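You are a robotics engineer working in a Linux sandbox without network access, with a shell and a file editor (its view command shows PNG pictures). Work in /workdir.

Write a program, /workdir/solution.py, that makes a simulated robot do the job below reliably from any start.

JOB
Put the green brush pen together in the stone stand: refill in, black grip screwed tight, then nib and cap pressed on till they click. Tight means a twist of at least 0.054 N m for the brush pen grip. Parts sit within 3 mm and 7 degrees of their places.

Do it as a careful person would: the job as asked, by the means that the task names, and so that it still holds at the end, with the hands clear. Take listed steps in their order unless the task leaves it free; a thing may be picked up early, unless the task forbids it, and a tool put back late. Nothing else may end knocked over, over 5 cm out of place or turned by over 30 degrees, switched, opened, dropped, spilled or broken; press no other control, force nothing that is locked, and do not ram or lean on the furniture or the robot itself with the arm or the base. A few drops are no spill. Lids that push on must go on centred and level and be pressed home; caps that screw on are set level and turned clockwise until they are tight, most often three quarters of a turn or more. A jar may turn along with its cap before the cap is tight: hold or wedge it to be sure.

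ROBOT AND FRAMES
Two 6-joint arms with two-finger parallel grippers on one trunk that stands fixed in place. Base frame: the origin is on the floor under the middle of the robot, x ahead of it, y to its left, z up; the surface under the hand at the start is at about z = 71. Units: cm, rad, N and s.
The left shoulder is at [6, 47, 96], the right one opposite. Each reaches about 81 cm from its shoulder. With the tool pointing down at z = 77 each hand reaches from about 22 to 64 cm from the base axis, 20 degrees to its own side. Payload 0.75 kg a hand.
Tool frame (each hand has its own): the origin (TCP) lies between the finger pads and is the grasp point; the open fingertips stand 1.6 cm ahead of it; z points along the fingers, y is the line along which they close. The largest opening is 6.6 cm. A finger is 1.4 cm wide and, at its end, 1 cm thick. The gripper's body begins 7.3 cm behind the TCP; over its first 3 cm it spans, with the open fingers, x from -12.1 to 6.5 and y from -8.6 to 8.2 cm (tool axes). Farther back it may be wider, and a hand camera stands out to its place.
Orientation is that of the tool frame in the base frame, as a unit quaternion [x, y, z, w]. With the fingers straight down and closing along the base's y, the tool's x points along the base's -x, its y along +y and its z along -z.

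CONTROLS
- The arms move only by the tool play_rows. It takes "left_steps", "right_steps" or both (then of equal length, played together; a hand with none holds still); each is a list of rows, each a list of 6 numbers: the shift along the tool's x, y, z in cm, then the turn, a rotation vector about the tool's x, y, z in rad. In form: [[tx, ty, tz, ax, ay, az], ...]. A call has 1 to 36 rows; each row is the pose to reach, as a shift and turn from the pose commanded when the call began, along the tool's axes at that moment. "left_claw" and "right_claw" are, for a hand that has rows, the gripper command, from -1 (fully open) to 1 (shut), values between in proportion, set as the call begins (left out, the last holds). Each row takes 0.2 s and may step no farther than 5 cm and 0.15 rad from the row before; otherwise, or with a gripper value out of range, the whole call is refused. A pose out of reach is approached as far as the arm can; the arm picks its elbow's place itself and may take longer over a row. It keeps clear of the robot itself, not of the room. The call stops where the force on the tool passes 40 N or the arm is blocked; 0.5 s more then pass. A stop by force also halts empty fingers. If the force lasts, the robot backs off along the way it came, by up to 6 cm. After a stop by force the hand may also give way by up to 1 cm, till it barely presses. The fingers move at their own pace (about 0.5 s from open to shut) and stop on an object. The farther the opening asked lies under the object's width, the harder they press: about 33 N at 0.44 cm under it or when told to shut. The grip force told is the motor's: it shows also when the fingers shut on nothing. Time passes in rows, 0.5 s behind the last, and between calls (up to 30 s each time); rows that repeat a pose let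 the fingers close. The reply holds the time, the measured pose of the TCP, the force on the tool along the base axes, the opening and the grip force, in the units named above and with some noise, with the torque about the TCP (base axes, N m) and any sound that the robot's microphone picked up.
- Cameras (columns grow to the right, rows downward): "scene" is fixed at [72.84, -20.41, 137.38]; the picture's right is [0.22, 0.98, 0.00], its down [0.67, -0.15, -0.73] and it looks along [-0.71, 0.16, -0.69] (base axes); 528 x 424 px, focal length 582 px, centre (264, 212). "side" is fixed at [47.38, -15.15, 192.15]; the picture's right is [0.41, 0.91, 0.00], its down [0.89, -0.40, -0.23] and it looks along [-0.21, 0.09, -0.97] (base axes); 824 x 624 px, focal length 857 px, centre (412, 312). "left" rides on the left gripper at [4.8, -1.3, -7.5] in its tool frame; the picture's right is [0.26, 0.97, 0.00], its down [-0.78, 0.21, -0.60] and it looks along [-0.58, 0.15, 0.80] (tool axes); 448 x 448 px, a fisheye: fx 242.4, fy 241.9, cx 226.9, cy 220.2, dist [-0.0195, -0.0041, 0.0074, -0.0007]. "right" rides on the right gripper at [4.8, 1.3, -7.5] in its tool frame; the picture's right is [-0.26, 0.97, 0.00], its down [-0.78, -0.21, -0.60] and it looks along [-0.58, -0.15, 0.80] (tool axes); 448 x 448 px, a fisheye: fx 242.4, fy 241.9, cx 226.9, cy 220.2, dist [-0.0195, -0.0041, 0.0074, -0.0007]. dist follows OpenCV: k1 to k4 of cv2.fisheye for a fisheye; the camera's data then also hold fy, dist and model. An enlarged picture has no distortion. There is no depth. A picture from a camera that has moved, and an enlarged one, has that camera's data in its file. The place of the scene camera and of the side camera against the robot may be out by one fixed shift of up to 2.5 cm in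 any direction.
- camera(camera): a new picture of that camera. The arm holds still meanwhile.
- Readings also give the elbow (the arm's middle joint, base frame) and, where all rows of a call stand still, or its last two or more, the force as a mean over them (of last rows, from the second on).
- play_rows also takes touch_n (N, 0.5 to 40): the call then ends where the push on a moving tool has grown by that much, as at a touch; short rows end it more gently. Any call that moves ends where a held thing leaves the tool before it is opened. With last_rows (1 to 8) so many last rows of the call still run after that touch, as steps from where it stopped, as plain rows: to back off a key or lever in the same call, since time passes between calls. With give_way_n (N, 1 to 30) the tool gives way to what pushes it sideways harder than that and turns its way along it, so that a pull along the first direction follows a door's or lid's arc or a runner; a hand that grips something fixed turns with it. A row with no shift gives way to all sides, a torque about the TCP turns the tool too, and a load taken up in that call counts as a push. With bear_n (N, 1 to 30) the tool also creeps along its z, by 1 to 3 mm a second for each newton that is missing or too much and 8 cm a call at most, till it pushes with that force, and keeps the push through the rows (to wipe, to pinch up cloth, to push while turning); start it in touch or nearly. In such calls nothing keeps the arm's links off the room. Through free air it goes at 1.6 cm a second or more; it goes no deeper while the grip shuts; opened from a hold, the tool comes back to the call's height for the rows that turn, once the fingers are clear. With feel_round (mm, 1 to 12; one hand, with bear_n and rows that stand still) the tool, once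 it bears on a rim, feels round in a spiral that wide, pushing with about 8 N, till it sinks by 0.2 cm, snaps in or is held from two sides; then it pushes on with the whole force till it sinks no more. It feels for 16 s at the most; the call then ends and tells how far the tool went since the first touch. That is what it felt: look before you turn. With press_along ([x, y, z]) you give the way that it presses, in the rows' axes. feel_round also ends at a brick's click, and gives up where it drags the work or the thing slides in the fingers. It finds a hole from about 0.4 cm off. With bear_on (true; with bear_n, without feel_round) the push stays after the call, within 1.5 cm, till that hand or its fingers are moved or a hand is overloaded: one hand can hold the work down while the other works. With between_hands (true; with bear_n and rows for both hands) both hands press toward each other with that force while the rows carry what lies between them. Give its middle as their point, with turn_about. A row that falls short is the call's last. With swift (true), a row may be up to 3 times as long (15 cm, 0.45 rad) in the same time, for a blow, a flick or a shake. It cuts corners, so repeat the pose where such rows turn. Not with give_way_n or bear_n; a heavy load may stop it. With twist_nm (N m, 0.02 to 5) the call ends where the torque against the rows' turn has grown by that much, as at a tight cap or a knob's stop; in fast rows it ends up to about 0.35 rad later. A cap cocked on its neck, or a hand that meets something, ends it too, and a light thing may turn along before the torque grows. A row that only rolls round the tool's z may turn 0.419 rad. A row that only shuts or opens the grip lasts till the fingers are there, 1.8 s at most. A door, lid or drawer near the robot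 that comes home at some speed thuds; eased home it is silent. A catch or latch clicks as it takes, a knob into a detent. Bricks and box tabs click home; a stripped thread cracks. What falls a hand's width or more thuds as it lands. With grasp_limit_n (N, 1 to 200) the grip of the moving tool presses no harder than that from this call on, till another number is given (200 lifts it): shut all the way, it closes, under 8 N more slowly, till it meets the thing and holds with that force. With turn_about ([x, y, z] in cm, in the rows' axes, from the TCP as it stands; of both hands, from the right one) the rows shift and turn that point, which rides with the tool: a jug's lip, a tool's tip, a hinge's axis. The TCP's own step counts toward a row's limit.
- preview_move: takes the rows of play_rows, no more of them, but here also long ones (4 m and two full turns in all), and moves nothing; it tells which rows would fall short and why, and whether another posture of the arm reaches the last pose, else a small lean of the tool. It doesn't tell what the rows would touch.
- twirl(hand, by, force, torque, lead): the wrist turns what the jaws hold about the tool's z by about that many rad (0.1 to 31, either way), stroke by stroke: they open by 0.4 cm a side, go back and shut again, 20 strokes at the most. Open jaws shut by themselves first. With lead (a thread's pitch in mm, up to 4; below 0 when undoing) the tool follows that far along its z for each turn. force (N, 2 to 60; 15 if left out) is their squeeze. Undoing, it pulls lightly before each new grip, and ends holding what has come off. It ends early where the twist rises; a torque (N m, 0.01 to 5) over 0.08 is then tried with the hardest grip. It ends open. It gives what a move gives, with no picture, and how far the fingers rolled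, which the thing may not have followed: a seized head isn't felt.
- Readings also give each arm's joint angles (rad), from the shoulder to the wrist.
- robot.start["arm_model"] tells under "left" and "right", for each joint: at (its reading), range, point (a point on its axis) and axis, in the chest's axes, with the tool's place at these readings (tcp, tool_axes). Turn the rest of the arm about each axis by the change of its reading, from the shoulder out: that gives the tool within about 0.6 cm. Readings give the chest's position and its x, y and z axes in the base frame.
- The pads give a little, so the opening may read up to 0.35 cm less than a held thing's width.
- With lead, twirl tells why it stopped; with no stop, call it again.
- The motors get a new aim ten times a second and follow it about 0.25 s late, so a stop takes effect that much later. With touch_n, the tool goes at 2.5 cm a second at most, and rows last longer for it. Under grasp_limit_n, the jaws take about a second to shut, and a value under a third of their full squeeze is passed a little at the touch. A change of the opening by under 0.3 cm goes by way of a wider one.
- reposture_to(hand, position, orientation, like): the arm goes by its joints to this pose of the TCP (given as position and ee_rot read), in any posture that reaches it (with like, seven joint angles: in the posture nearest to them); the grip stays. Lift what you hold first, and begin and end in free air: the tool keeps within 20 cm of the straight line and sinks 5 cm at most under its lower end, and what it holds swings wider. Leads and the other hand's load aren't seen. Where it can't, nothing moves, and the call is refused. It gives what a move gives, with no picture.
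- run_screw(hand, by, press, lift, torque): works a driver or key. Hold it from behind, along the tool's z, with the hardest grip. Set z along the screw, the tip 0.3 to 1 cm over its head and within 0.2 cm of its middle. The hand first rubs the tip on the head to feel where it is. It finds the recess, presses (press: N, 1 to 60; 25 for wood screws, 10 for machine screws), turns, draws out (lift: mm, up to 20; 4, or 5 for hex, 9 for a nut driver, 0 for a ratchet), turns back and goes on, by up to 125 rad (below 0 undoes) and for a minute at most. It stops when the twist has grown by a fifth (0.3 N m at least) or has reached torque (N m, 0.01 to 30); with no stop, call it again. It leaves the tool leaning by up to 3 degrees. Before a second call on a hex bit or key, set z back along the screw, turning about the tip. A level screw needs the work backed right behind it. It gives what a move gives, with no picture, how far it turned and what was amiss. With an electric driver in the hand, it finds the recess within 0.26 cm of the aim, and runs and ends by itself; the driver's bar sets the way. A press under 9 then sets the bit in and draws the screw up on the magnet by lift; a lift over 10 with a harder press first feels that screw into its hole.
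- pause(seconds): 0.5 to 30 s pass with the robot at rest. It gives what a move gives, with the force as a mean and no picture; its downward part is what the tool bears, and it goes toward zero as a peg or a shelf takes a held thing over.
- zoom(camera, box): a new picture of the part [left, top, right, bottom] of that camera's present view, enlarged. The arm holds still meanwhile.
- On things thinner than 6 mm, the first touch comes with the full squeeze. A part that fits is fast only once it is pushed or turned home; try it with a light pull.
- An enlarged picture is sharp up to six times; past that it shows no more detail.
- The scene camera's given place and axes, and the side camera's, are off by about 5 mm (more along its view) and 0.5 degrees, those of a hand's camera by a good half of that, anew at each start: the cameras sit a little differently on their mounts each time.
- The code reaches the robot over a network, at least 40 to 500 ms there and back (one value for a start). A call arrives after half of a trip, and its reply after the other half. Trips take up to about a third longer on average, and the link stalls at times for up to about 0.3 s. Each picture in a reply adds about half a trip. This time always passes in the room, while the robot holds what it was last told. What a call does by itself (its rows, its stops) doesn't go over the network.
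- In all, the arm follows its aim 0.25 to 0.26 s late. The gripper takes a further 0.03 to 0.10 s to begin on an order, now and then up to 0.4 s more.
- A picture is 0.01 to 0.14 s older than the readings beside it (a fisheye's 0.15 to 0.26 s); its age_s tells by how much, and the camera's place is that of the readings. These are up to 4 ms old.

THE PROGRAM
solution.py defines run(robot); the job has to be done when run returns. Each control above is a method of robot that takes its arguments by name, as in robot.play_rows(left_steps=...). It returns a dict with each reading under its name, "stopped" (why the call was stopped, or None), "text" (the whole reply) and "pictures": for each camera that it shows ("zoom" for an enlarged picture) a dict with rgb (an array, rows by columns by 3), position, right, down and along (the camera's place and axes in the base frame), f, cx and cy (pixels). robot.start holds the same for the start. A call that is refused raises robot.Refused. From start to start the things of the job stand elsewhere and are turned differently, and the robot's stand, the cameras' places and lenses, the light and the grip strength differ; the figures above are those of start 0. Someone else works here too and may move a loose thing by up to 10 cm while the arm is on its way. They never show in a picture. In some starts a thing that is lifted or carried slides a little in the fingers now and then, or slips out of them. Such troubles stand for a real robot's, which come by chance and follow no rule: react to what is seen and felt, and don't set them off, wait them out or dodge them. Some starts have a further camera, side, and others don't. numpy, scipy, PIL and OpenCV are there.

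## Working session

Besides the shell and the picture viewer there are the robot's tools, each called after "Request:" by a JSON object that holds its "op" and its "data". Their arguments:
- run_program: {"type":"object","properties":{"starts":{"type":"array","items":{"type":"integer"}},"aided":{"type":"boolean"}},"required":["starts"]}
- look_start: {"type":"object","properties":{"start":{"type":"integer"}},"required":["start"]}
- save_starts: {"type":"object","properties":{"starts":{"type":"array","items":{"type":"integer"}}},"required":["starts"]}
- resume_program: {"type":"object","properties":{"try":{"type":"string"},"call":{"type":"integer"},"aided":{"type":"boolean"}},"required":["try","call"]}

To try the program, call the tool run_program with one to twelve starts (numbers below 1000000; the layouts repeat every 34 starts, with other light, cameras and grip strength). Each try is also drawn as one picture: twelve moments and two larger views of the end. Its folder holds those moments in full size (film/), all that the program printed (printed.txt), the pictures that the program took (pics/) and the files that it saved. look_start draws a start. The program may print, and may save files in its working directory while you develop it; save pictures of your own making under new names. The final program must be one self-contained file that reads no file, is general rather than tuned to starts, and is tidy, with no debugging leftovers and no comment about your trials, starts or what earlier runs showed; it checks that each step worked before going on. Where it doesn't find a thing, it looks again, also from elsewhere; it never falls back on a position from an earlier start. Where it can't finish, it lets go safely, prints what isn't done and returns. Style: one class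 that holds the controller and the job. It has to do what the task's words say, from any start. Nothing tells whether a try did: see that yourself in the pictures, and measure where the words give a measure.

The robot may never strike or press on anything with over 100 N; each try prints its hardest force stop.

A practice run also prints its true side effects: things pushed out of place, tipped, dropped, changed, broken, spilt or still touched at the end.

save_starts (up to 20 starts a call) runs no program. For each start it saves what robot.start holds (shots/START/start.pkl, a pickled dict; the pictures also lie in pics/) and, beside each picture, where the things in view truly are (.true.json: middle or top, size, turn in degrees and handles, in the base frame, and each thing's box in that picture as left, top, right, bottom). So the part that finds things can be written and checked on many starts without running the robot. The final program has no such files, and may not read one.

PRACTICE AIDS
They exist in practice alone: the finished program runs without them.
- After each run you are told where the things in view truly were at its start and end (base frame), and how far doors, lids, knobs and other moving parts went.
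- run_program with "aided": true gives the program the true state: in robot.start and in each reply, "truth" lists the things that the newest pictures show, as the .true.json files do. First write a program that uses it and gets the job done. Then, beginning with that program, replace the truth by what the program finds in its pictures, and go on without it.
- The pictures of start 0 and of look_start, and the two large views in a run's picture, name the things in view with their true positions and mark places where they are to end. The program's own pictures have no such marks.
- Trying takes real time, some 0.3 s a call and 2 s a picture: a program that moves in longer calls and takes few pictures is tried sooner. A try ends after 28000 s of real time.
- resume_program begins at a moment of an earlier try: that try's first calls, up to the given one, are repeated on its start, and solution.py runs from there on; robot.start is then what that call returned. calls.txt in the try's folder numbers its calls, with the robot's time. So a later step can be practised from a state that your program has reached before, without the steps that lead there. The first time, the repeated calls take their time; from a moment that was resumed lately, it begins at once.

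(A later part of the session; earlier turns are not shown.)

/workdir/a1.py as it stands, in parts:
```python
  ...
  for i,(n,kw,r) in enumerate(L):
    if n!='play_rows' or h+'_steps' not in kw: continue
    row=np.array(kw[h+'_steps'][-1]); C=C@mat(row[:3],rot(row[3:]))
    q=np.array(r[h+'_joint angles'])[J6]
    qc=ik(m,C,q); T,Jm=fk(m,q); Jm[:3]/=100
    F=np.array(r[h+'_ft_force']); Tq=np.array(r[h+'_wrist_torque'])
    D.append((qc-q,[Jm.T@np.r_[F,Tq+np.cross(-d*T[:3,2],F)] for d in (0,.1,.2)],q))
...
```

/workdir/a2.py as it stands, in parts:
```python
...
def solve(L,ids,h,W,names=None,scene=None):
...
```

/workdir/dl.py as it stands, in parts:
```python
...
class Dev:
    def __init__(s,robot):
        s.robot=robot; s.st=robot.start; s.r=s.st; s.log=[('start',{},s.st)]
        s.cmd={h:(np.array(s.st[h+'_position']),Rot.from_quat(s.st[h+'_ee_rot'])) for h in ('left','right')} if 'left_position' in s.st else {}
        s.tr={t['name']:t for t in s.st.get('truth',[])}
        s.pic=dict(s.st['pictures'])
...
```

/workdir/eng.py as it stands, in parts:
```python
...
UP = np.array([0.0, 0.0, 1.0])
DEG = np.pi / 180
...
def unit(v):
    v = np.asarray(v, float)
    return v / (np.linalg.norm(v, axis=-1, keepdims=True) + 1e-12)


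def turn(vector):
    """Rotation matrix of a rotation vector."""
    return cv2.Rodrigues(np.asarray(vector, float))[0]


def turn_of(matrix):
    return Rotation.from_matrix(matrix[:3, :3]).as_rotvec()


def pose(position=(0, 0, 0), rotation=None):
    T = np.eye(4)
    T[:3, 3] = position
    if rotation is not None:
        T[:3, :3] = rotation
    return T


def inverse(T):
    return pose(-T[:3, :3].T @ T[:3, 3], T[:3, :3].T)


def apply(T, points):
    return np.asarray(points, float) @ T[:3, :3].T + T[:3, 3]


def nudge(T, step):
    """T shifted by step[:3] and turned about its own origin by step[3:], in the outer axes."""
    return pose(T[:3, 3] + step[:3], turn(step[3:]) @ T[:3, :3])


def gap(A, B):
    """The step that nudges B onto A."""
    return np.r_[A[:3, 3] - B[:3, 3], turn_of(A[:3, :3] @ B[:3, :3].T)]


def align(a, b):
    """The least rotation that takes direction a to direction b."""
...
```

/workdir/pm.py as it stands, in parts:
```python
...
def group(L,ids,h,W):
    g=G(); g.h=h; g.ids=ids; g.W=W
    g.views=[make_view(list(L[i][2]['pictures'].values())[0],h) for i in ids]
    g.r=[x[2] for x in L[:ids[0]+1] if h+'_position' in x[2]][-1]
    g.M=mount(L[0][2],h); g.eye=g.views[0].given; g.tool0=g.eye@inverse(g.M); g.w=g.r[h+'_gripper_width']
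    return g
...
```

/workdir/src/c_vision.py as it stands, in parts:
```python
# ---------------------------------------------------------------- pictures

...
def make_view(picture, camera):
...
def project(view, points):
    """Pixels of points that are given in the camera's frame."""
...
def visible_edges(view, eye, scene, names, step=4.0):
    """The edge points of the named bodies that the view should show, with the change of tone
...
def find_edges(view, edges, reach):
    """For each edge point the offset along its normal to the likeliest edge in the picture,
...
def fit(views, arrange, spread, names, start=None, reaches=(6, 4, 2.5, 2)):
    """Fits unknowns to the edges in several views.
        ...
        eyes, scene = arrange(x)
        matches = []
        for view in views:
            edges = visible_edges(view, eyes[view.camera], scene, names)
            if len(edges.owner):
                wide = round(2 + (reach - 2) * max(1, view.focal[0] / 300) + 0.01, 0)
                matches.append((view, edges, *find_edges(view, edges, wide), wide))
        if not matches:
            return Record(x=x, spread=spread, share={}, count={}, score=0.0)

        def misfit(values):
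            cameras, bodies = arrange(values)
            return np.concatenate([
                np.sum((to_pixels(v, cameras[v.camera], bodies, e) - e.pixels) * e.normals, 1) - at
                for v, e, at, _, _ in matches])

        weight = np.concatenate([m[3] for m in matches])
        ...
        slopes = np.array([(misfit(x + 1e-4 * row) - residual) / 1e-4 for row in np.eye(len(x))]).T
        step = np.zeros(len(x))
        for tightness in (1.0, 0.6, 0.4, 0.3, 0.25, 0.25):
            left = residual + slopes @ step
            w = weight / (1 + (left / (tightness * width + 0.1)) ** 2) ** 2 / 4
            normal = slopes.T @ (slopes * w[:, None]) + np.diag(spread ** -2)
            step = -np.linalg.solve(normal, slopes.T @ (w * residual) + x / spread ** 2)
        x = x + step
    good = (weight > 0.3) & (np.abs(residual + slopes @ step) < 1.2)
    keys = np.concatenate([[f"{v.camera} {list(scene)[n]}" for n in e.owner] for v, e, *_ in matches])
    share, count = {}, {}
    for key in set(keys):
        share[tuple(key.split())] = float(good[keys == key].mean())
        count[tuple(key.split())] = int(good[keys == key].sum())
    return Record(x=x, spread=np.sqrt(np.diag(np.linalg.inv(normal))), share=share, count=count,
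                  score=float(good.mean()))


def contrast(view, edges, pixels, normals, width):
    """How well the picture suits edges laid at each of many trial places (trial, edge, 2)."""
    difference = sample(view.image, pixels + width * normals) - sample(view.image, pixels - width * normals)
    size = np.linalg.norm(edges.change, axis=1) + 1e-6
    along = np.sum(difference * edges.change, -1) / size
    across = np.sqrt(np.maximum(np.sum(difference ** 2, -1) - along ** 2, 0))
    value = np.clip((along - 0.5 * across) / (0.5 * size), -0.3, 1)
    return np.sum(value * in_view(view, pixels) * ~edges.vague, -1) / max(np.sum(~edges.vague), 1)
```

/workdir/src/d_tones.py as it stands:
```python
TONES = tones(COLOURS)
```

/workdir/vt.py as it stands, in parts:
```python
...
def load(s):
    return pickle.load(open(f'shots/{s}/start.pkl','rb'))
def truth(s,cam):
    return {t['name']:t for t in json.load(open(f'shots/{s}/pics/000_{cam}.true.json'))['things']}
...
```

View /workdir/v/a.png

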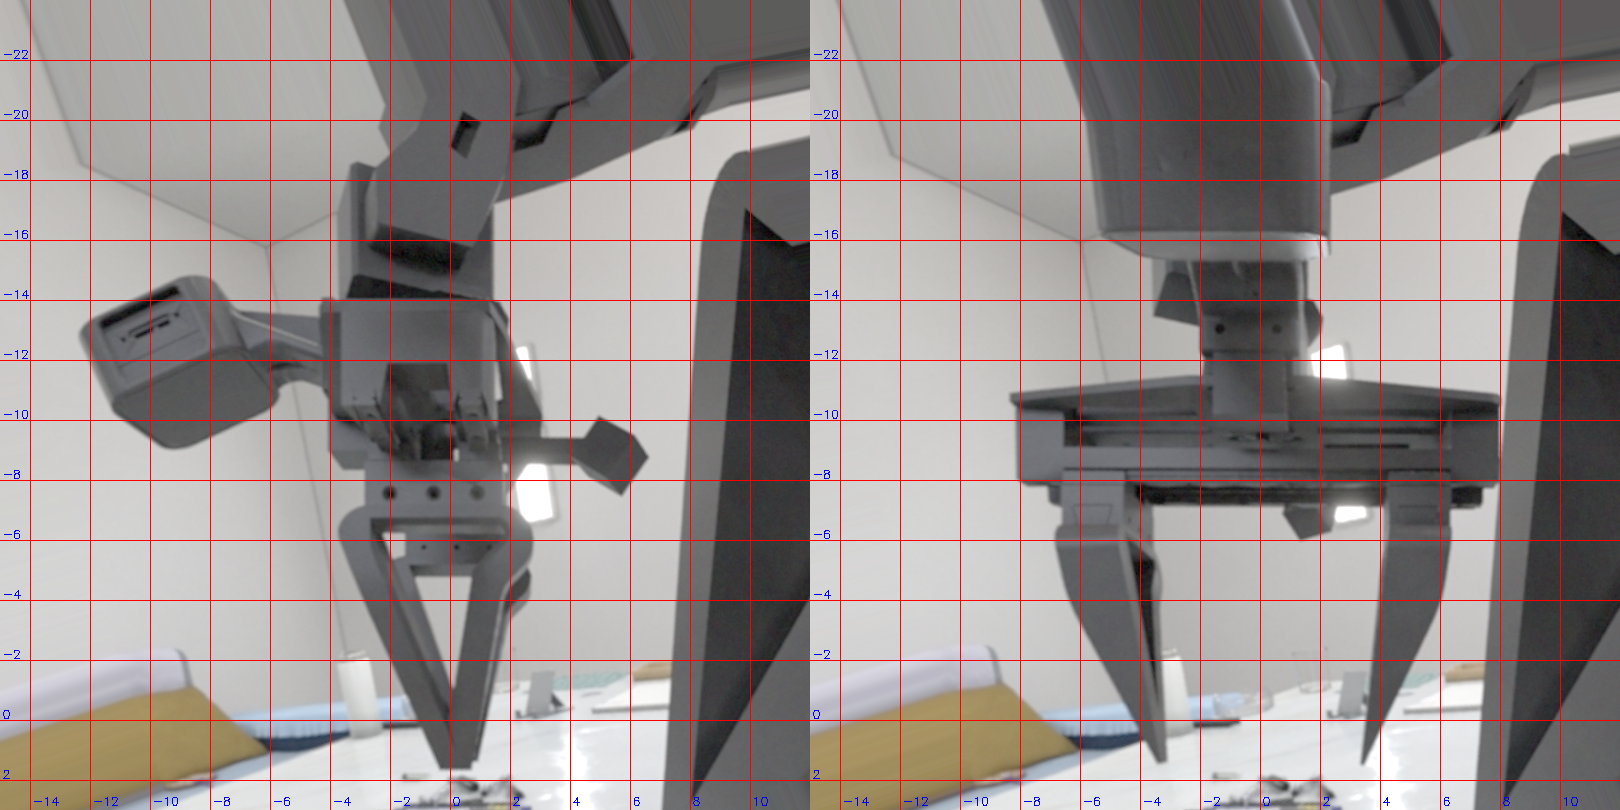

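```bash
cd /workdir; cat > src/b_model.py <<'E'
# ---------------------------------------------------------------- shapes

TABLE, STONE, GREEN, BRASS, BLACK, WHITE, METAL = range(7)
COLOURS = [(150, 152, 155), (125, 112, 98), (28, 75, 45), (135, 100, 35), (26, 25, 25),
           (165, 160, 155), (32, 32, 33)]
TIP_X, TIP_Z = 0.36, 1.44            # middle of the fingertips' edge in the tool frame
FULL_WIDTH = 6.6


def shape(cones=(), rims=(), blocks=(), lines=(), sparse=1.0):
    """A body of cones (z0, r0, z1, r1, material) and convex blocks (corners, material), with
    the rims (z, r) and straight lines that show as edges."""
    return Record(cones=list(cones), rims=list(rims), lines=list(lines), sparse=sparse,
                  corners=[np.array(c, float) for c, _ in blocks],
                  blocks=[(np.unique(ConvexHull(c).equations.round(6), axis=0), m) for c, m in blocks])


def box(xs, ys, zs):
    return [(x, y, z) for x in xs for y in ys for z in zs]


def prism(corners, z0, z1):
    """Corners and edges of an upright prism; the lower ring's edges come first."""
    low, high = ([(x, y, z) for x, y in corners] for z in (z0, z1))
    rings = [(ring[i - 1], ring[i]) for ring in (low, high) for i in range(len(corners))]
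    return low + high, rings + list(zip(low, high))


def stand_shape():
    """The stand, with its origin on top at the barrel's hole and the groove on its -x side."""
    corners, lines = prism([(-7.6, -12), (3.6, -12), (3.6, 12), (-7.6, 12)], -4.6, 0)
    groove = [(-5 + end * 1.03 * np.cos(a), end * (8.85 + 1.03 * np.sin(a)), 0)
              for end in (1, -1) for a in np.linspace(0, np.pi, 7)]
    lines = lines[4:] + [(groove[i - 1], groove[i]) for i in range(len(groove))]
    return shape(blocks=[(corners, STONE)], lines=lines, sparse=1.5)


def barrel_shape():
    corners, lines = prism([(0.9 * np.cos(a), 0.9 * np.sin(a)) for a in np.arange(6) * np.pi / 3], 0, 8.22)
    return shape([(8.22, 0.69, 9.16, 0.69, BRASS)], [(8.22, 0.69), (9.16, 0.69)], [(corners, GREEN)], lines[6:])


def finger_shape(side):
    """A finger, from the plane of its tip's inner edge."""
    tip = [(x, side * y, TIP_Z) for x, y in ((-0.13, -0.02), (0.85, -0.02), (0.85, 0.13), (-0.13, 0.13))]
    waist = [(x, side * y, -3.5) for x, y in ((-1.93, 0.48), (1.81, 0.48), (1.81, 2.35), (-1.93, 2.35))]
    root = box((-3.2, 2.6), (side * 0.7, side * 3.1), (-7.3, -5.0))
    lines = [(tip[i - 1], tip[i]) for i in range(4)]
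    lines += [(a, 0.3 * np.array(a) + 0.7 * np.array(b)) for a, b in zip(tip, waist)]
    return shape(blocks=[(tip + waist, METAL), (waist + root, METAL)], lines=lines)


SHAPES = {
    "stand": stand_shape(),
    "barrel": barrel_shape(),
    "refill": shape([(0, 0.505, 10, 0.505, WHITE), (10, 0.4, 10.03, 0.4, BLACK)], [(0, 0.505), (10.03, 0.4)]),
    "grip": shape([(0, 0.885, 2.42, 0.885, BLACK), (2.42, 0.685, 3.8, 0.685, BLACK),
                   (3.8, 0.685, 4.52, 0.535, BLACK)], [(0, 0.885), (2.42, 0.885), (4.52, 0.535)]),
    "nib": shape([(0, 0.25, 1.5, 0.25, BLACK), (1.5, 0.476, 2.56, 0.476, BRASS),
                  (2.56, 0.476, 2.83, 0.37, BRASS), (2.83, 0.29, 3.25, 0.318, BLACK),
                  (3.25, 0.318, 3.86, 0.22, BLACK), (3.86, 0.22, 4.53, 0.02, BLACK)],
                 [(0, 0.25), (1.5, 0.476), (2.56, 0.476), (2.83, 0.29)]),
    "cap": shape([(0, 0.93, 5.58, 0.93, GREEN)], [(0, 0.93), (5.58, 0.93)]),
}
FINGERS = {side: finger_shape(side) for side in (1, -1)}
PALM = shape(blocks=[(corners, METAL) for corners in (
    box((-3.7, 1.9), (-8.5, 8.5), (-11, -7.3)), box((1.9, 6.5), (-2.3, 2.3), (-10.2, -7.3)),
    box((-12.2, -3.7), (-2.6, 2.6), (-14.7, -9)), box((-4.2, 3), (-3.2, 3.2), (-23, -10)))])
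PARTS = ("refill", "grip", "nib", "cap")
# Where each part's foot stands in the stand when it is in its own hole.
HOLES = {"barrel": (0, 0, -2.8), "refill": (0, 9.6, -2.4), "nib": (0, 5, -1.5),
         "grip": (0, -5, -0.7), "cap": (0, -9.6, -1.0)}


E
python3 - <<'E'
s=open('/workdir/src/c_vision.py').read()
a=s.index("    good = (weight > 0.3)"); b=s.index("def contrast(")
s=s[:a]+'''    good = (weight > 0.3) & (np.abs(residual + slopes @ step) < 1.2)
    tally = {}
    keys = [(v.camera, list(scene)[n]) for v, e, *_ in matches for n in e.owner]
    for key, hit in zip(keys, good):
        tally[key] = tally.get(key, 0) + np.array([hit, 1])
    return Record(x=x, cov=np.linalg.inv(normal), tally=tally)


def share(result, camera=None, body=None):
    """The part of the expected edge points that a fit found, and how many those are."""
    found, expected = sum((n for (c, b), n in result.tally.items()
                           if camera in (None, c) and body in (None, b)), np.zeros(2))
    return found / max(expected, 1), int(found)


'''+s[b:]
s=s.replace("return Record(x=x, spread=spread, share={}, count={}, score=0.0)","return Record(x=x, cov=np.diag(spread ** 2), tally={})")
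s+='''def shake_fit(view, eye, scene, names, pivot, cov, rng):
    """The step of the camera about `pivot`, drawn from `cov`, that lays the edges best."""
    edges = visible_edges(view, eye, scene, names, step=6)
    points = np.zeros((len(edges.owner), 3))
    for number, (_, T) in enumerate(scene.values()):
        points[edges.owner == number] = apply(T, edges.points[edges.owner == number])
    if len(points) < 20:
        return np.zeros(6)
    mean, floor = np.zeros(6), cov * 0.03 ** 2
    for width, tries in ((4, 3000), (3, 1200), (3, 800), (2, 600), (1.5, 400)):
        steps = rng.multivariate_normal(mean, cov, tries)
        moved = (points - pivot - steps[:, None, :3]) @ Rotation.from_rotvec(steps[:, 3:]).as_matrix() + pivot
        score = contrast(view, edges, project(view, apply(inverse(eye), moved)), edges.normals, width)
        best = steps[np.argsort(-score)[:25]]
        mean, cov = best.mean(0), np.cov(best.T) * 1.3 + floor
    return mean


'''
open('/workdir/src/c_vision.py','w').write(s)
E
cat > src/e_arm.py <<'E'
# ---------------------------------------------------------------- arms

HANDS = ("left", "right")
JOINTS = [0, 1, 3, 4, 5, 6]
WAIST, SHOULDER, ELBOW, FOREARM, PITCH, ROLL = range(6)
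STIFFNESS = np.array([100, 140, 177, 30, 60, 10.0])                        # N m / rad
# How far a joint's command must lead it before friction lets it go back or forward.
LEADS = np.array([[-3.5, -24, -9, -3.5, -5, -4.5], [3.5, 10, 9, 3.5, 5, 4.5]]) * 1e-3
# Prior errors of an arm: joint zeros, shift and turn at the tool, shift and turn in the room.
ARM_ERRORS = np.r_[np.array([2, 2, 2, 3.5, 3, 2]) * DEG, [0.08] * 3, [0.3 * DEG] * 3,
                   [1.5] * 3, np.array([0.4, 0.4, 3]) * DEG]


def make_arm(name, start):
    model = start["arm_model"][name]
    chest = pose(start["chest position"], Rotation.from_matrix(np.array(start["chest axes"]).T).as_matrix())
    rest = pose(model["tcp"], Rotation.from_matrix(np.array(model["tool_axes"]).T).as_matrix())
    read = read_pose(start, name)
    return Record(name=name, zero=np.array(model["at"])[JOINTS], limits=np.array(model["range"])[JOINTS],
                  axes=unit(np.array(model["axis"])[JOINTS]) @ chest[:3, :3].T,
                  points=apply(chest, np.array(model["point"])[JOINTS]), rest=chest @ rest,
                  command=read, leads=LEADS.copy(), errors=np.zeros(18), cov=np.diag(ARM_ERRORS ** 2),
                  mount=inverse(read) @ make_view(start["pictures"][name], name).given,
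                  seen_at=read, holds=None, grasp=None)


def read_pose(reply, name):
    return pose(reply[name + "_position"], Rotation.from_quat(reply[name + "_ee_rot"]).as_matrix())


def forward(arm, q, errors=None):
    """The tool's pose and Jacobian at motor angles q: as read, or with `errors` as it truly is."""
    T = np.eye(4)
    axes, points = [], []
    for axis, point, by in zip(arm.axes, arm.points, q - arm.zero + (0 if errors is None else errors[:6])):
        axes.append(T[:3, :3] @ axis)
        points.append(apply(T, point))
        R = turn(axis * by)
        T = T @ pose(point - R @ point, R)
    T = T @ arm.rest
    jacobian = np.vstack([np.cross(axes, T[:3, 3] - np.array(points)).T, np.array(axes).T])
    if errors is not None:
        T = nudge(T @ nudge(np.eye(4), errors[6:12]), errors[12:])
    return T, jacobian


def joints_for(arm, T, q, errors=None):
    """The motor angles near q that give the pose T, or None where there are none."""
    scale = np.array([1, 1, 1, 20, 20, 20.0])
    for _ in range(40):
        here, jacobian = forward(arm, q, errors)
        miss, J = gap(T, here) * scale, jacobian * scale[:, None]
        if np.abs(miss).max() < 1e-3:
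            return q
        step = np.linalg.solve(J.T @ J + 0.02 * np.eye(6), J.T @ miss)
        q = q + step / max(1, np.abs(step).max() / 0.4)
    return None


def tool_axes(heading, lean):
    """Fingers down, leaning by `lean` so that they and the camera point along `heading`."""
    return turn(UP * heading) @ turn([0, np.pi - lean, 0])


def hand_bodies(name, T, width):
    bodies = {(name, side): (FINGERS[side], T @ pose([0, side * width / 2, 0])) for side in FINGERS}
    bodies[name, 0] = (PALM, T)
    return bodies


def distance_to(bodies, points):
    """A lower bound of each point's distance from the blocks of these bodies."""
    return np.min([(apply(inverse(T), points) @ planes[:, :3].T + planes[:, 3]).max(-1)
                   for body, T in bodies for planes, _ in body.blocks], 0)


def beads(body, T):
    """Points along a part's axis, with its radius at each."""
    rows = [(0, 0, z, r) for z0, r0, z1, r1, _ in body.cones
            for z, r in np.linspace((z0, r0), (z1, r1), int((z1 - z0) / 0.5) + 2)]
    if body.blocks:
        rows += [(0, 0, z, 0.9) for z in np.arange(0, 8.3, 0.5)]
    rows = np.array(rows)
    return apply(T, rows[:, :3]), rows[:, 3]


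def skin(bodies):
    """Points on and in the blocks of these bodies."""
    return np.vstack([apply(T, ((corners[:, None] + corners) / 2).reshape(-1, 3))
                      for body, T in bodies for corners in body.corners])


E
cat > src/f_ctrl.py <<'E'
class Setback(Exception):
    """A step did not work out."""


class PenAssembly:
    """The controller of both arms, and the job."""

    def __init__(self, robot):
        self.robot = robot
        self.rng = np.random.default_rng(0)
        self.arms = {name: make_arm(name, robot.start) for name in HANDS}
        self.places = {}                      # poses of the stand and of the parts not in a hand
        self.sounds = []
        self.note(robot.start)

    # ------------------------------------------------------------ readings

    def call(self, control, **arguments):
        reply = getattr(self.robot, control)(**arguments)
        if "left_position" in reply:
            self.note(reply)
        return reply

    def note(self, reply):
        self.reply = reply
        for name, arm in self.arms.items():
            motors = np.array(reply[name + "_joint angles"])[JOINTS]
            exact = joints_for(arm, read_pose(reply, name), motors)
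            arm.q = motors if exact is None or np.abs(exact - motors).max() > 0.02 else exact
            arm.width = reply[name + "_gripper_width"]
            arm.force = np.array(reply[name + "_ft_force"])
            arm.torque = np.array(reply[name + "_wrist_torque"])

    @staticmethod
    def tool(arm):
        """The best estimate of where the tool truly is."""
        return forward(arm, arm.q, arm.errors)[0]

    def other(self, arm):
        return self.arms[HANDS[1 - HANDS.index(arm.name)]]

    def place_of(self, name):
        for arm in self.arms.values():
            if arm.holds == name:
                return self.tool(arm) @ arm.grasp
        return self.places[name]

    # ------------------------------------------------------------ motion

    def play(self, arm, commands, width=None, **options):
        """Plays a list of motor commands; tells whether all of them ran."""
        if width is not None:
            options[arm.name + "_claw"] = float(np.clip(1 - 2 * width / FULL_WIDTH, -1, 1))
        poses, last = [], arm.command
        for q in commands:
            T = forward(arm, q)[0]
            step = gap(T, last)
            pieces = int(max(np.linalg.norm(step[:3]) / 4.5, np.linalg.norm(step[3:]) / 0.14)) + 1
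            poses += [nudge(last, step * (i + 1) / pieces) for i in range(pieces)]
            last = T
        for first in range(0, len(poses), 36):
            local = [inverse(arm.command) @ T for T in poses[first:first + 36]]
            rows = [[*map(float, T[:3, 3]), *map(float, turn_of(T))] for T in local]
            reply = self.call("play_rows", **{arm.name + "_steps": rows}, **options)
            arm.command = arm.command @ local[-1]
            if reply["stopped"] or "short by" in reply["text"]:
                self.recover_command(arm)
                return False
        return True

    def recover_command(self, arm):
        """After a call that ended early, works out the command from the motors' torques."""
        T, jacobian = forward(arm, arm.q)
        wrench = np.r_[arm.force / 100, arm.torque - np.cross(0.2 * T[:3, 2], arm.force)]
        lead = np.clip(-jacobian.T @ wrench / STIFFNESS, -0.05, 0.05)
        arm.command = forward(arm, arm.q + lead + arm.leads.mean(0) * 0.5)[0]

    def follow(self, arm, path, width=None, learn=True, load=0, **options):
        """Takes the motors along a path of angles. Each command leads its joint by what friction
        holds back, and ends in the middle of that play so that nothing creeps."""
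        middle, half = arm.leads.mean(0), (arm.leads[1] - arm.leads[0]) / 2
        speed = np.diff([arm.q, *path], axis=0)
        travel = np.abs(speed).sum(0)
        ways = np.clip(speed / 2e-4, -1, 1)
        commands = [q + middle + half * way + load for q, way in zip(path, ways)]
        commands += [commands[-1]] * 4 + [path[-1] + middle + load]
        done = self.play(arm, commands, width, **options)
        if done and learn:
            for j in np.flatnonzero((np.abs(ways[-1]) == 1) & (travel > 1e-3)):
                side = int(ways[-1][j] > 0)
                lead = arm.leads[side, j] + 0.5 * np.clip(path[-1][j] - arm.q[j], -0.01, 0.01)
                arm.leads[side, j] = np.clip(lead, *np.sort(LEADS[side, j] * np.array([0.1, 2.2])))
        return done

    def path_to(self, arm, goals, pace=2.5, q=None):
        """Motor angles along straight lines through the goals, or None if they can't be followed."""
        q = arm.q if q is None else q
        last, path = forward(arm, q, arm.errors)[0], []
        for goal in goals:
            step = gap(goal, last)
            rows = int(max(np.linalg.norm(step[:3]), 22 * np.linalg.norm(step[3:])) / pace) + 1
            for i in range(rows):
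                q = joints_for(arm, nudge(last, step * (i + 1) / rows), q, arm.errors)
                if q is None or np.any(q < arm.limits[:, 0] + 0.04) or np.any(q > arm.limits[:, 1] - 0.04):
                    return None
                path.append(q)
            last = goal
        return path

    def go(self, arm, *goals, pace=2.5, **options):
        path = self.path_to(arm, goals, pace)
        if path is None:
            raise Setback(f"the {arm.name} hand can't reach where it has to go")
        return self.follow(arm, path, **options)

    def fine_path(self, arm, point, shift, pace):
        """Moves a point of the hand by shoulder and wrist alone. The other joints stay stuck,
        which is far more exact, at the price of a slight turn of the tool."""
        local = apply(inverse(self.tool(arm)), point)
        level = abs(shift[2]) < 0.06
        joints = [FOREARM, PITCH] if level else [SHOULDER, FOREARM, PITCH]
        axes = slice(2 if level else 3)
        rows = int(np.linalg.norm(shift) / pace) + 1
        q, path = arm.q.copy(), []
        for i in range(rows):
            for _ in range(3):
                T, J = forward(arm, q, arm.errors)
                here = apply(T, local)
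                J = J[:3] + np.cross(J[3:].T, here - T[:3, 3]).T
                q[joints] += np.linalg.solve(J[axes, joints], (point + shift * (i + 1) / rows - here)[axes])
            path.append(q.copy())
        return path

    def settle(self, arm, goal, local, within=0.04, height=0.1, turned=1.2 * DEG, tries=6):
        """Brings the tool's point `local` to where it is in the pose `goal`, by the readings."""
        for attempt in range(tries + 1):
            T = self.tool(arm)
            miss = apply(goal, local) - apply(T, local)
            askew = np.linalg.norm(gap(goal, T)[3:]) > turned + 0.5 * DEG * attempt
            if not askew and np.linalg.norm(miss[:2]) < within and abs(miss[2]) < height:
                return True
            if attempt == tries:
                return False
            if askew or np.linalg.norm(miss[:2]) > 0.45 or abs(miss[2]) > 1.5:
                self.go(arm, goal, pace=0.8)
            else:
                miss[2] *= abs(miss[2]) >= height
                self.follow(arm, self.fine_path(arm, apply(T, local), miss, 0.3))

    def set_width(self, arm, width, **options):
        """Moves the fingers while the arm's command stands."""
        self.call("play_rows", **{arm.name + "_steps": [[0.0] * 6] * 3,
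                                  arm.name + "_claw": float(np.clip(1 - 2 * width / FULL_WIDTH, -1, 1))},
                  **options)

    # ------------------------------------------------------------ seeing

    def shoot(self, arm, at=None, span=5.0):
        """A picture of the hand's camera; with `at`, enlarged to about `span` cm round that point."""
        if at is None:
            return make_view(self.call("camera", camera=arm.name)["pictures"][arm.name], arm.name)
        whole = make_view(self.robot.start["pictures"][arm.name], arm.name)
        seen = apply(inverse(self.tool(arm) @ arm.mount), at)
        half = np.clip(whole.focal[0] * span / 2 / np.linalg.norm(seen), 36, 130)
        middle = np.clip(project(whole, seen), half + 1, np.array(whole.rgb.shape[1::-1]) - half - 1)
        reply = self.call("zoom", camera=arm.name, box=[*map(float, middle - half), *map(float, middle + half)])
        return make_view(reply["pictures"]["zoom"], arm.name)

    def scene(self, tools=None, places=None, grasps=None):
        """All bodies, with the given poses of tools, parts and grasps in place of the known ones."""
        bodies = {name: (SHAPES[name], T) for name, T in {**self.places, **(places or {})}.items()}
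        for name, arm in self.arms.items():
            T = tools[name] if tools and name in tools else self.tool(arm)
            if arm.holds:
                bodies[arm.holds] = (SHAPES[arm.holds], T @ (grasps or {}).get(arm.holds, arm.grasp))
            bodies.update(hand_bodies(name, T, arm.width))
        return bodies

    def calibrate_mount(self, arm, views):
        """Finds how the camera truly sits on the hand from the fingers in its pictures."""
        bodies = hand_bodies(arm.name, np.eye(4), arm.width)

        def arrange(x):
            return {arm.name: nudge(arm.mount, x)}, bodies

        results = [fit(views, arrange, [0.3, 0.3, 0.4] + [0.25 * DEG] * 3, [(arm.name, 1), (arm.name, -1)],
                       start=[0, 0, z, 0, 0, 0], reaches=(14, 10, 6, 4, 2.5, 2)) for z in (0, -0.6, 0.6)]
        best = max(results, key=lambda result: share(result)[0])
        if share(best)[0] > 0.6:
            arm.mount = nudge(arm.mount, best.x)
        return share(best)[0] > 0.6

    def pose_doubt(self, arm):
        """The tool pose's slopes against the arm's errors, and the covariance of those errors."""
        T = self.tool(arm)
        moved = gap(forward(arm, arm.q)[0], arm.seen_at)
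        way = min(np.linalg.norm(moved[:3]) + 15 * np.linalg.norm(moved[3:]), 30)
        drift = np.r_[np.zeros(12), [0.02 + 0.003 * way] * 3, [0.001 + 0.00012 * way] * 3]
        slopes = np.array([gap(forward(arm, arm.q, arm.errors + 1e-5 * row)[0], T) / 1e-5
                           for row in np.eye(18)]).T
        return slopes, arm.cov + np.diag(drift ** 2)

    def measure(self, views, loose=None, reaches=(6, 4, 2.5, 2), keep=True):
        """Fits the hands that took these views, and the parts in `loose` {name: (cm, rad)}.
        A fit that matches the pictures is taken over."""
        loose = loose or {}
        arms = [self.arms[name] for name in HANDS if any(v.camera == name for v in views)]
        tools = {name: self.tool(arm) for name, arm in self.arms.items()}
        doubts = [self.pose_doubt(arm) for arm in arms]
        roots = [np.linalg.cholesky(H @ P @ H.T) for H, P in doubts]
        held = {arm.holds: arm for arm in self.arms.values() if arm.holds}
        spread, start = [1.0] * 6 * len(arms), np.zeros(6 * (len(arms) + len(loose)))
        for name, (shift, tilt) in loose.items():
            spread += [*np.broadcast_to(shift, 3), tilt, tilt, 0.05 if name == "barrel" else 1e-4]

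        def poses(x):
            x = x.reshape(-1, 6)
            moved = {**tools, **{arm.name: nudge(tools[arm.name], root @ z) for arm, root, z in zip(arms, roots, x)}}
            places, grasps = {}, {}
            for name, step in zip(loose, x[len(arms):]):
                if name in held:
                    pivot = pose([0, 0, apply(inverse(held[name].grasp), [TIP_X, 0, TIP_Z])[2]])
                    grasps[name] = held[name].grasp @ pivot @ nudge(np.eye(4), step) @ inverse(pivot)
                else:
                    places[name] = self.places[name] @ nudge(np.eye(4), step)
            return moved, places, grasps

        def arrange(x):
            moved, places, grasps = poses(x)
            return {arm.name: moved[arm.name] @ arm.mount for arm in arms}, self.scene(moved, places, grasps)

        names = [*self.places, *held]
        for k, (arm, root) in enumerate(zip(arms, roots)):
            if np.linalg.norm(root[:3]) + 20 * np.linalg.norm(root[3:]) > 0.6:
                view = min((v for v in views if v.camera == arm.name), key=lambda v: v.focal[0])
                step = shake_fit(view, tools[arm.name] @ arm.mount, self.scene(), names,
                                 tools[arm.name][:3, 3], root @ root.T, self.rng)
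                start[6 * k:6 * k + 6] = np.linalg.solve(root, step)
        result = fit(views, arrange, spread, names, start, reaches)
        result.good = all(share(result, arm.name)[0] > 0.45 and share(result, arm.name)[1] > 30 for arm in arms)
        if result.good and keep:
            for k, (arm, root, (H, P)) in enumerate(zip(arms, roots, doubts)):
                mine = slice(6 * k, 6 * k + 6)
                gain = P @ H.T @ np.linalg.inv(root.T)
                wanted = nudge(tools[arm.name], root @ result.x[mine])
                arm.errors = arm.errors + gain @ result.x[mine]
                arm.errors[12:] += gap(wanted, self.tool(arm))
                arm.cov = P - gain @ (np.eye(6) - result.cov[mine, mine]) @ gain.T
                arm.seen_at = forward(arm, arm.q)[0]
            _, places, grasps = poses(result.x)
            self.places.update(places)
            for name, grasp in grasps.items():
                held[name].grasp = grasp
        return result

    # ------------------------------------------------------------ planning

    def bearing(self, arm, point):
        """The heading from the arm's shoulder to a point."""
        way = np.asarray(point) - arm.points[SHOULDER] - arm.errors[12:15]
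        return np.arctan2(way[1], way[0])

    def posture(self, arm, T):
        """The motor angles for a tool pose if the arm works well there, else None."""
        seed = arm.zero.copy()
        seed[1:] = 0.4, 1.4, 0, 1.0, 0
        home = forward(arm, seed)[0]
        seed[WAIST] += (self.bearing(arm, T[:3, 3]) - self.bearing(arm, home[:3, 3])) * arm.axes[WAIST][2]
        home = forward(arm, seed)[0]
        seed[ROLL] += gap(T, home)[5] * forward(arm, seed)[1][5, ROLL]
        q = joints_for(arm, T, seed, arm.errors)
        if q is None or np.any(q < arm.limits[:, 0] + 0.12) or np.any(q > arm.limits[:, 1] - 0.12):
            return None
        return q if q[ELBOW] > 0.45 and q[PITCH] > 0.35 else None

    def clearance(self, arm, T, width, but=()):
        """How far the hand at T stays from the parts that stand about."""
        bodies = list(hand_bodies(arm.name, T, width).values())
        room = [np.inf]
        for name, place in self.places.items():
            if name != "stand" and name not in but:
                points, radii = beads(SHAPES[name], place)
                room.append(np.min(distance_to(bodies, points) - radii))
        return min(room)

    @staticmethod
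    def hands_apart(A, B):
        """The room between two hands at these poses."""
        one, two = (list(hand_bodies("", T, FULL_WIDTH).values()) for T in (A, B))
        return min(distance_to(one, skin(two)).min(), distance_to(two, skin(one)).min())

    @staticmethod
    def pinch_pose(point, heading, lean, across=TIP_X):
        """The tool pose that has the fingertips' edge at `point`."""
        R = tool_axes(heading, lean)
        return pose(point - R @ [across, 0, TIP_Z], R)

    def watch_pose(self, arm, point, busy):
        """A pose from which the arm's camera sees `point` from the side, clear of the other
        hand's poses `busy`."""
        best = None
        facing = np.arctan2(*(-busy[0][1::-1, 0]))
        for swing in np.array([0, 15, -15, 30, -30, 45, -45]) * DEG:
            heading = self.bearing(arm, point) + swing
            for lean in np.array([35, 25, 15]) * DEG:
                for back in (13, 16, 19, 23):
                    way = np.array([np.cos(heading), np.sin(heading), 0])
                    T = pose(point - back * way, tool_axes(heading, lean))
                    T[2, 3] = max(point[2] + 1.0, self.places["stand"][2, 3] + 6)
                    cost = back + 12 * abs(np.cos(heading - facing)) - 5 * lean + 2 * abs(swing)
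                    if best and cost >= best[0]:
                        continue
                    q = self.posture(arm, T)
                    if (q is not None and self.clearance(arm, T, FULL_WIDTH) > 2.5
                            and all(self.hands_apart(T, B) > 3.5 for B in busy)):
                        best = cost, T
        if best is None:
            raise Setback("there is no place to watch from")
        return best[1]

E
cat > mk.sh <<'E'
cd /workdir; cat src/a_geom.py src/b_model.py src/c_vision.py src/d_tones.py src/e_arm.py src/f_ctrl.py > eng.py
E
cat > devx.py <<'E'
# dev wrapper: logging, overlays, checkpoints
import pickle,os,sys,time
np.set_printoptions(precision=2,suppress=True,linewidth=190)
def overlay(view,eye,scene,names,k=1,reach=3):
    im=cv2.resize(view.rgb,None,fx=k,fy=k,interpolation=cv2.INTER_CUBIC)
    im=np.clip((im/255.)**.75*290,0,255).astype(np.uint8)
    e=visible_edges(view,eye,scene,names)
    if len(e.owner)==0: return im
    at,w=find_edges(view,e,reach)
    for p,a,ww in zip(e.pixels,at,w):
        c=(0,255,255) if ww>0.3 and abs(a)<1.2 else (255,0,0)
        cv2.circle(im,tuple(np.round(((p+0.5)*k-0.5)*16).astype(int)),10,c,-1,cv2.LINE_AA,4)
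    return im
class Dbg(PenAssembly):
    def __init__(s,robot,state=None):
        s.n=0; s.log=[('start',{},robot.start)]; s.truth={t['name']:t for t in robot.start.get('truth',[])}
        os.makedirs('ov',exist_ok=True); os.makedirs('st',exist_ok=True)
        if state:
            d=pickle.load(open(state,'rb')); first=d.pop('first'); s.__dict__.update(d)
            now=robot.start
            class R:
                start=first; Refused=robot.Refused
                def __getattr__(_,k): return getattr(robot,k)
            s.robot=R()
        else: super().__init__(robot)
    def keep(s,tag=''):
        d={k:v for k,v in s.__dict__.items() if k not in('robot','log')}; d['first']=s.robot.start
        pickle.dump(d,open(f'st/{s.n}.pkl','wb')); print('== state',s.n,tag,flush=True)
    def call(s,control,**kw):
        r=super().call(control,**kw); s.n+=1
        s.log.append((control,kw,r))
        for t in r.get('truth',[]): s.truth[t['name']]=t
        if 'left_position' in r:
            extra=[l for l in r['text'].split('\n') if not l.startswith(('left_','right_','chest','clock')) and 'joints allow' not in l]
            if extra or r['stopped']: print(s.n,'!!',control,r['stopped'],extra,flush=True)
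        return r
    def rel(s,T): return inverse(s.places['stand'])@T
    def follow(s,arm,path,*a,**kw):
        q0=arm.q.copy(); ok=super().follow(arm,path,*a,**kw)
        g=gap(s.tool(arm),forward(arm,path[-1],arm.errors)[0])
        print(s.n,arm.name[0],'mv',len(path),'by',gap(forward(arm,path[-1])[0],forward(arm,q0)[0])[:3],'miss',g[:3],'dq',np.round((arm.q-path[-1])*1e3).astype(int),'F',arm.force,'w',arm.width,flush=True)
        return ok
    def measure(s,views,loose=None,*a,**kw):
        before={h:s.tool(x) for h,x in s.arms.items()}; t=time.process_time()
        r=super().measure(views,loose,*a,**kw)
        txt=' '.join(f'{c[0]}.{b}={v[0]}/{v[1]}' for (c,b),v in r.tally.items())
        print(s.n,'see','ok' if r.good else 'BAD',txt,f'{time.process_time()-t:.1f}s')
        for h in sorted({v.camera for v in views}):
            g=gap(s.tool(s.arms[h]),before[h])
            if np.abs(g[:3]).max()>.04 or np.abs(g[3:]).max()>.2*DEG: print('     ',h,'corr',g[:3],g[3:]/DEG)
        for n in (loose or {}):
            T=s.rel(s.place_of(n)); print('     ',n,T[:3,3],'tilt',T[:2,2]/DEG,end='')
            for x in s.arms.values():
                if x.holds==n: print(' tips at',apply(inverse(x.grasp),[TIP_X,0,TIP_Z]),'axis in tool',x.grasp[:2,2]/DEG,end='')
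            print(flush=True)
        sc=s.scene(); names=[k for k in sc if isinstance(k,str)]
        cv2.imwrite(f'ov/{s.n:03d}.jpg',np.hstack([overlay(v,s.tool(s.arms[v.camera])@s.arms[v.camera].mount,sc,names) for v in views])[...,::-1],[1,92])
        return r
    def dump(s): pickle.dump(s.log,open('log.pkl','wb'))
E
cat > x1.py <<'E'
def run(robot):
    d=Dbg(robot)
    try: go(d)
    finally: d.dump()
def go(d):
    b=np.array(d.truth['brush pen barrel']['centre']); W=pose([b[0],b[1],75.6]); o=W[:3,3]
    d.places={'stand':W,**{n:W@pose(v) for n,v in HOLES.items()}}
    for h,a in d.arms.items():
        m=a.mount; print(h,d.calibrate_mount(a,[make_view(d.robot.start['pictures'][h],h)]),gap(a.mount,m))
    for h,a in d.arms.items():
        hd=d.bearing(a,o); way=np.array([np.cos(hd),np.sin(hd),0])
        for back,z,lean,sw in ((17,20,10,0),(15,13,28,20*(1 if h=='left' else -1))):
            d.go(a,pose(o-back*way+[0,0,z],tool_axes(hd+sw*DEG,lean*DEG)))
            d.measure([d.shoot(a)])
    d.keep()
    a=d.arms['left']; w=d.arms['right']
    p=apply(d.places['refill'],[0,0,9.0]); T=d.pinch_pose(p,d.bearing(a,p),20*DEG)
    d.go(a,nudge(T,[0,0,4,0,0,0]),width=3.0); d.measure([d.shoot(a)],{'refill':(.05,.02)})
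    p=apply(d.places['refill'],[0,0,9.0]); T=d.pinch_pose(p,d.bearing(a,p),20*DEG)
    d.go(a,T,pace=.8); d.settle(a,T,[TIP_X,0,TIP_Z])
    d.measure([d.shoot(a),d.shoot(w,p,6)],{'refill':(.05,.02)})
    p=apply(d.places['refill'],[0,0,9.0]); T=d.pinch_pose(p,d.bearing(a,p),20*DEG)
    d.settle(a,T,[TIP_X,0,TIP_Z])
    d.keep('before close')
    d.set_width(a,0,grasp_limit_n=15); print('width',a.width,d.reply['left_grip_force'])
    d.set_width(a,0); print('width',a.width,d.reply['left_grip_force'])
    a.holds='refill'; a.grasp=inverse(d.tool(a))@d.places.pop('refill')
    d.measure([d.shoot(a),d.shoot(w,p,6)],{'refill':(.1,.03)})
    d.go(a,nudge(d.tool(a),[0,0,3.5,0,0,0]),pace=.4,learn=False)
    d.go(a,nudge(d.tool(a),[0,0,7,0,0,0]),pace=1.5)
    d.measure([d.shoot(a)],{'refill':(.1,.03)})
    top=apply(d.places['barrel'],[0,0,9.16])
    def aim(h):
        P=d.place_of('refill'); Tt=d.tool(a); top=apply(d.places['barrel'],[0,0,9.16+h])
        R=align(P[:3,2],d.places['barrel'][:3,2])
        return pose(top+R@(Tt[:3,3]-P[:3,3]),R@Tt[:3,:3])
    G=aim(1.0); print('posture',d.posture(a,G))
    d.go(w,d.watch_pose(w,top,[G,aim(-8)])); d.measure([d.shoot(w)])
    d.go(a,G,pace=1.5)
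    d.keep('over barrel')
    for h in (1.0,.35,.35):
        d.measure([d.shoot(a,top+[0,0,1],6),d.shoot(w,top+[0,0,2],7)],{'refill':(.1,.03),'barrel':(.03,.01)})
        d.settle(a,aim(.35),a.grasp[:3,3],within=.03)
    d.keep('aligned')
    d.follow(a,d.fine_path(a,d.place_of('refill')[:3,3],np.array([0,0,-1.5]),.1),learn=False)
    d.measure([d.shoot(a,top+[0,0,1],6),d.shoot(w,top+[0,0,2],7)],{'refill':(.1,.03),'barrel':(.03,.01)})
    for h in (-4,-7):
        d.go(a,aim(h),pace=.3,learn=False)
        d.measure([d.shoot(a,top+[0,0,1],6),d.shoot(w,top+[0,0,2],7)],{'refill':(.1,.03),'barrel':(.03,.01)})
    d.keep('deep')
    d.set_width(a,3); d.places['refill']=d.place_of('refill'); a.holds=None
    d.go(a,nudge(d.tool(a),[0,0,3,0,0,0]),pace=1)
    d.measure([d.shoot(a,top+[0,0,1],6),d.shoot(w,top+[0,0,1],5)],{'refill':((.1,.1,1),.03),'barrel':(.03,.01)},reaches=(14,10,6,3,2))
    print(d.truth['ink refill'])
    d.keep('end')
E
cat > mkx.sh <<'E'
cd /workdir; sh mk.sh; cat eng.py devx.py $1 > solution.py
E
sh mkx.sh x1.py; python3 - <<'E'
import sys; sys.path.insert(0,'/workdir')
from eng import *; from vt import *
import time
class R: pass
for s in (11,3):
    r=R(); r.start=load(s); d=PenAssembly(r)
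    b=np.array(truth(s,'side')['brush pen barrel']['centre']); W=pose([b[0],b[1],75.6]); o=W[:3,3]
    d.places={'stand':W,**{n:W@pose(v) for n,v in HOLES.items()}}
    for h,a in d.arms.items():
        t=time.time(); m=a.mount; print(h,d.calibrate_mount(a,[make_view(r.start['pictures'][h],h)]),gap(a.mount,m).round(3),time.time()-t)
        t=time.time(); res=d.measure([make_view(r.start['pictures'][h],h)]); print(res.good,share(res),a.errors.round(2),time.time()-t)
    a=d.arms['left']; T=d.pinch_pose(o+[0,0,16],d.bearing(a,o),20*DEG); print(d.posture(a,T))
    t=time.time(); B=d.watch_pose(d.arms['right'],o+[0,0,6],[T]); print(B.round(2),time.time()-t)
E
```

```text
left True [-0.091 -0.166 -0.058  0.    -0.     0.   ] 0.20811128616333008
True (np.float64(0.9190031152647975), 295) [ 0.    0.    0.   -0.06  0.01  0.    0.   -0.   -0.   -0.   -0.   -0.
 -0.11 -0.37  0.18  0.   -0.    0.01] 0.9160656929016113
right True [-0.025 -0.     0.035  0.001 -0.    -0.001] 0.2284834384918213
True (np.float64(0.9207920792079208), 186) [-0.   -0.01 -0.01  0.07 -0.01  0.    0.   -0.   -0.   -0.    0.    0.
 -0.09 -0.18 -0.01  0.    0.   -0.01] 0.6219446659088135
[ 0.96713832  0.61754788  1.12317416  0.06084293  1.03317021 -0.01591738]
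[[ -0.71  -0.63   0.33  24.19]
 [ -0.57   0.78   0.26 -13.9 ]
 [ -0.42   0.    -0.91  82.6 ]
 [  0.     0.     0.     1.  ]] 0.33297109603881836
left True [-0.087  0.189  0.215  0.001  0.001 -0.002] 0.17226862907409668
True (np.float64(0.9239130434782609), 170) [ 0.   -0.    0.    0.05  0.   -0.03 -0.    0.    0.    0.    0.    0.
  0.44  0.82 -0.06 -0.    0.   -0.06] 0.6315298080444336
right True [ 0.025  0.064 -0.208 -0.     0.     0.001] 0.23674607276916504
True (np.float64(0.9044117647058824), 246) [ 0.    0.    0.01  0.    0.02 -0.01 -0.   -0.   -0.    0.    0.   -0.
  0.24 -0.25  0.19  0.    0.    0.02] 0.8192551136016846
None
[[ -0.78  -0.29   0.55  25.81]
 [ -0.24   0.96   0.17 -12.5 ]
 [ -0.57   0.    -0.82  82.6 ]
 [  0.     0.     0.     1.  ]] 0.5155379772186279
```

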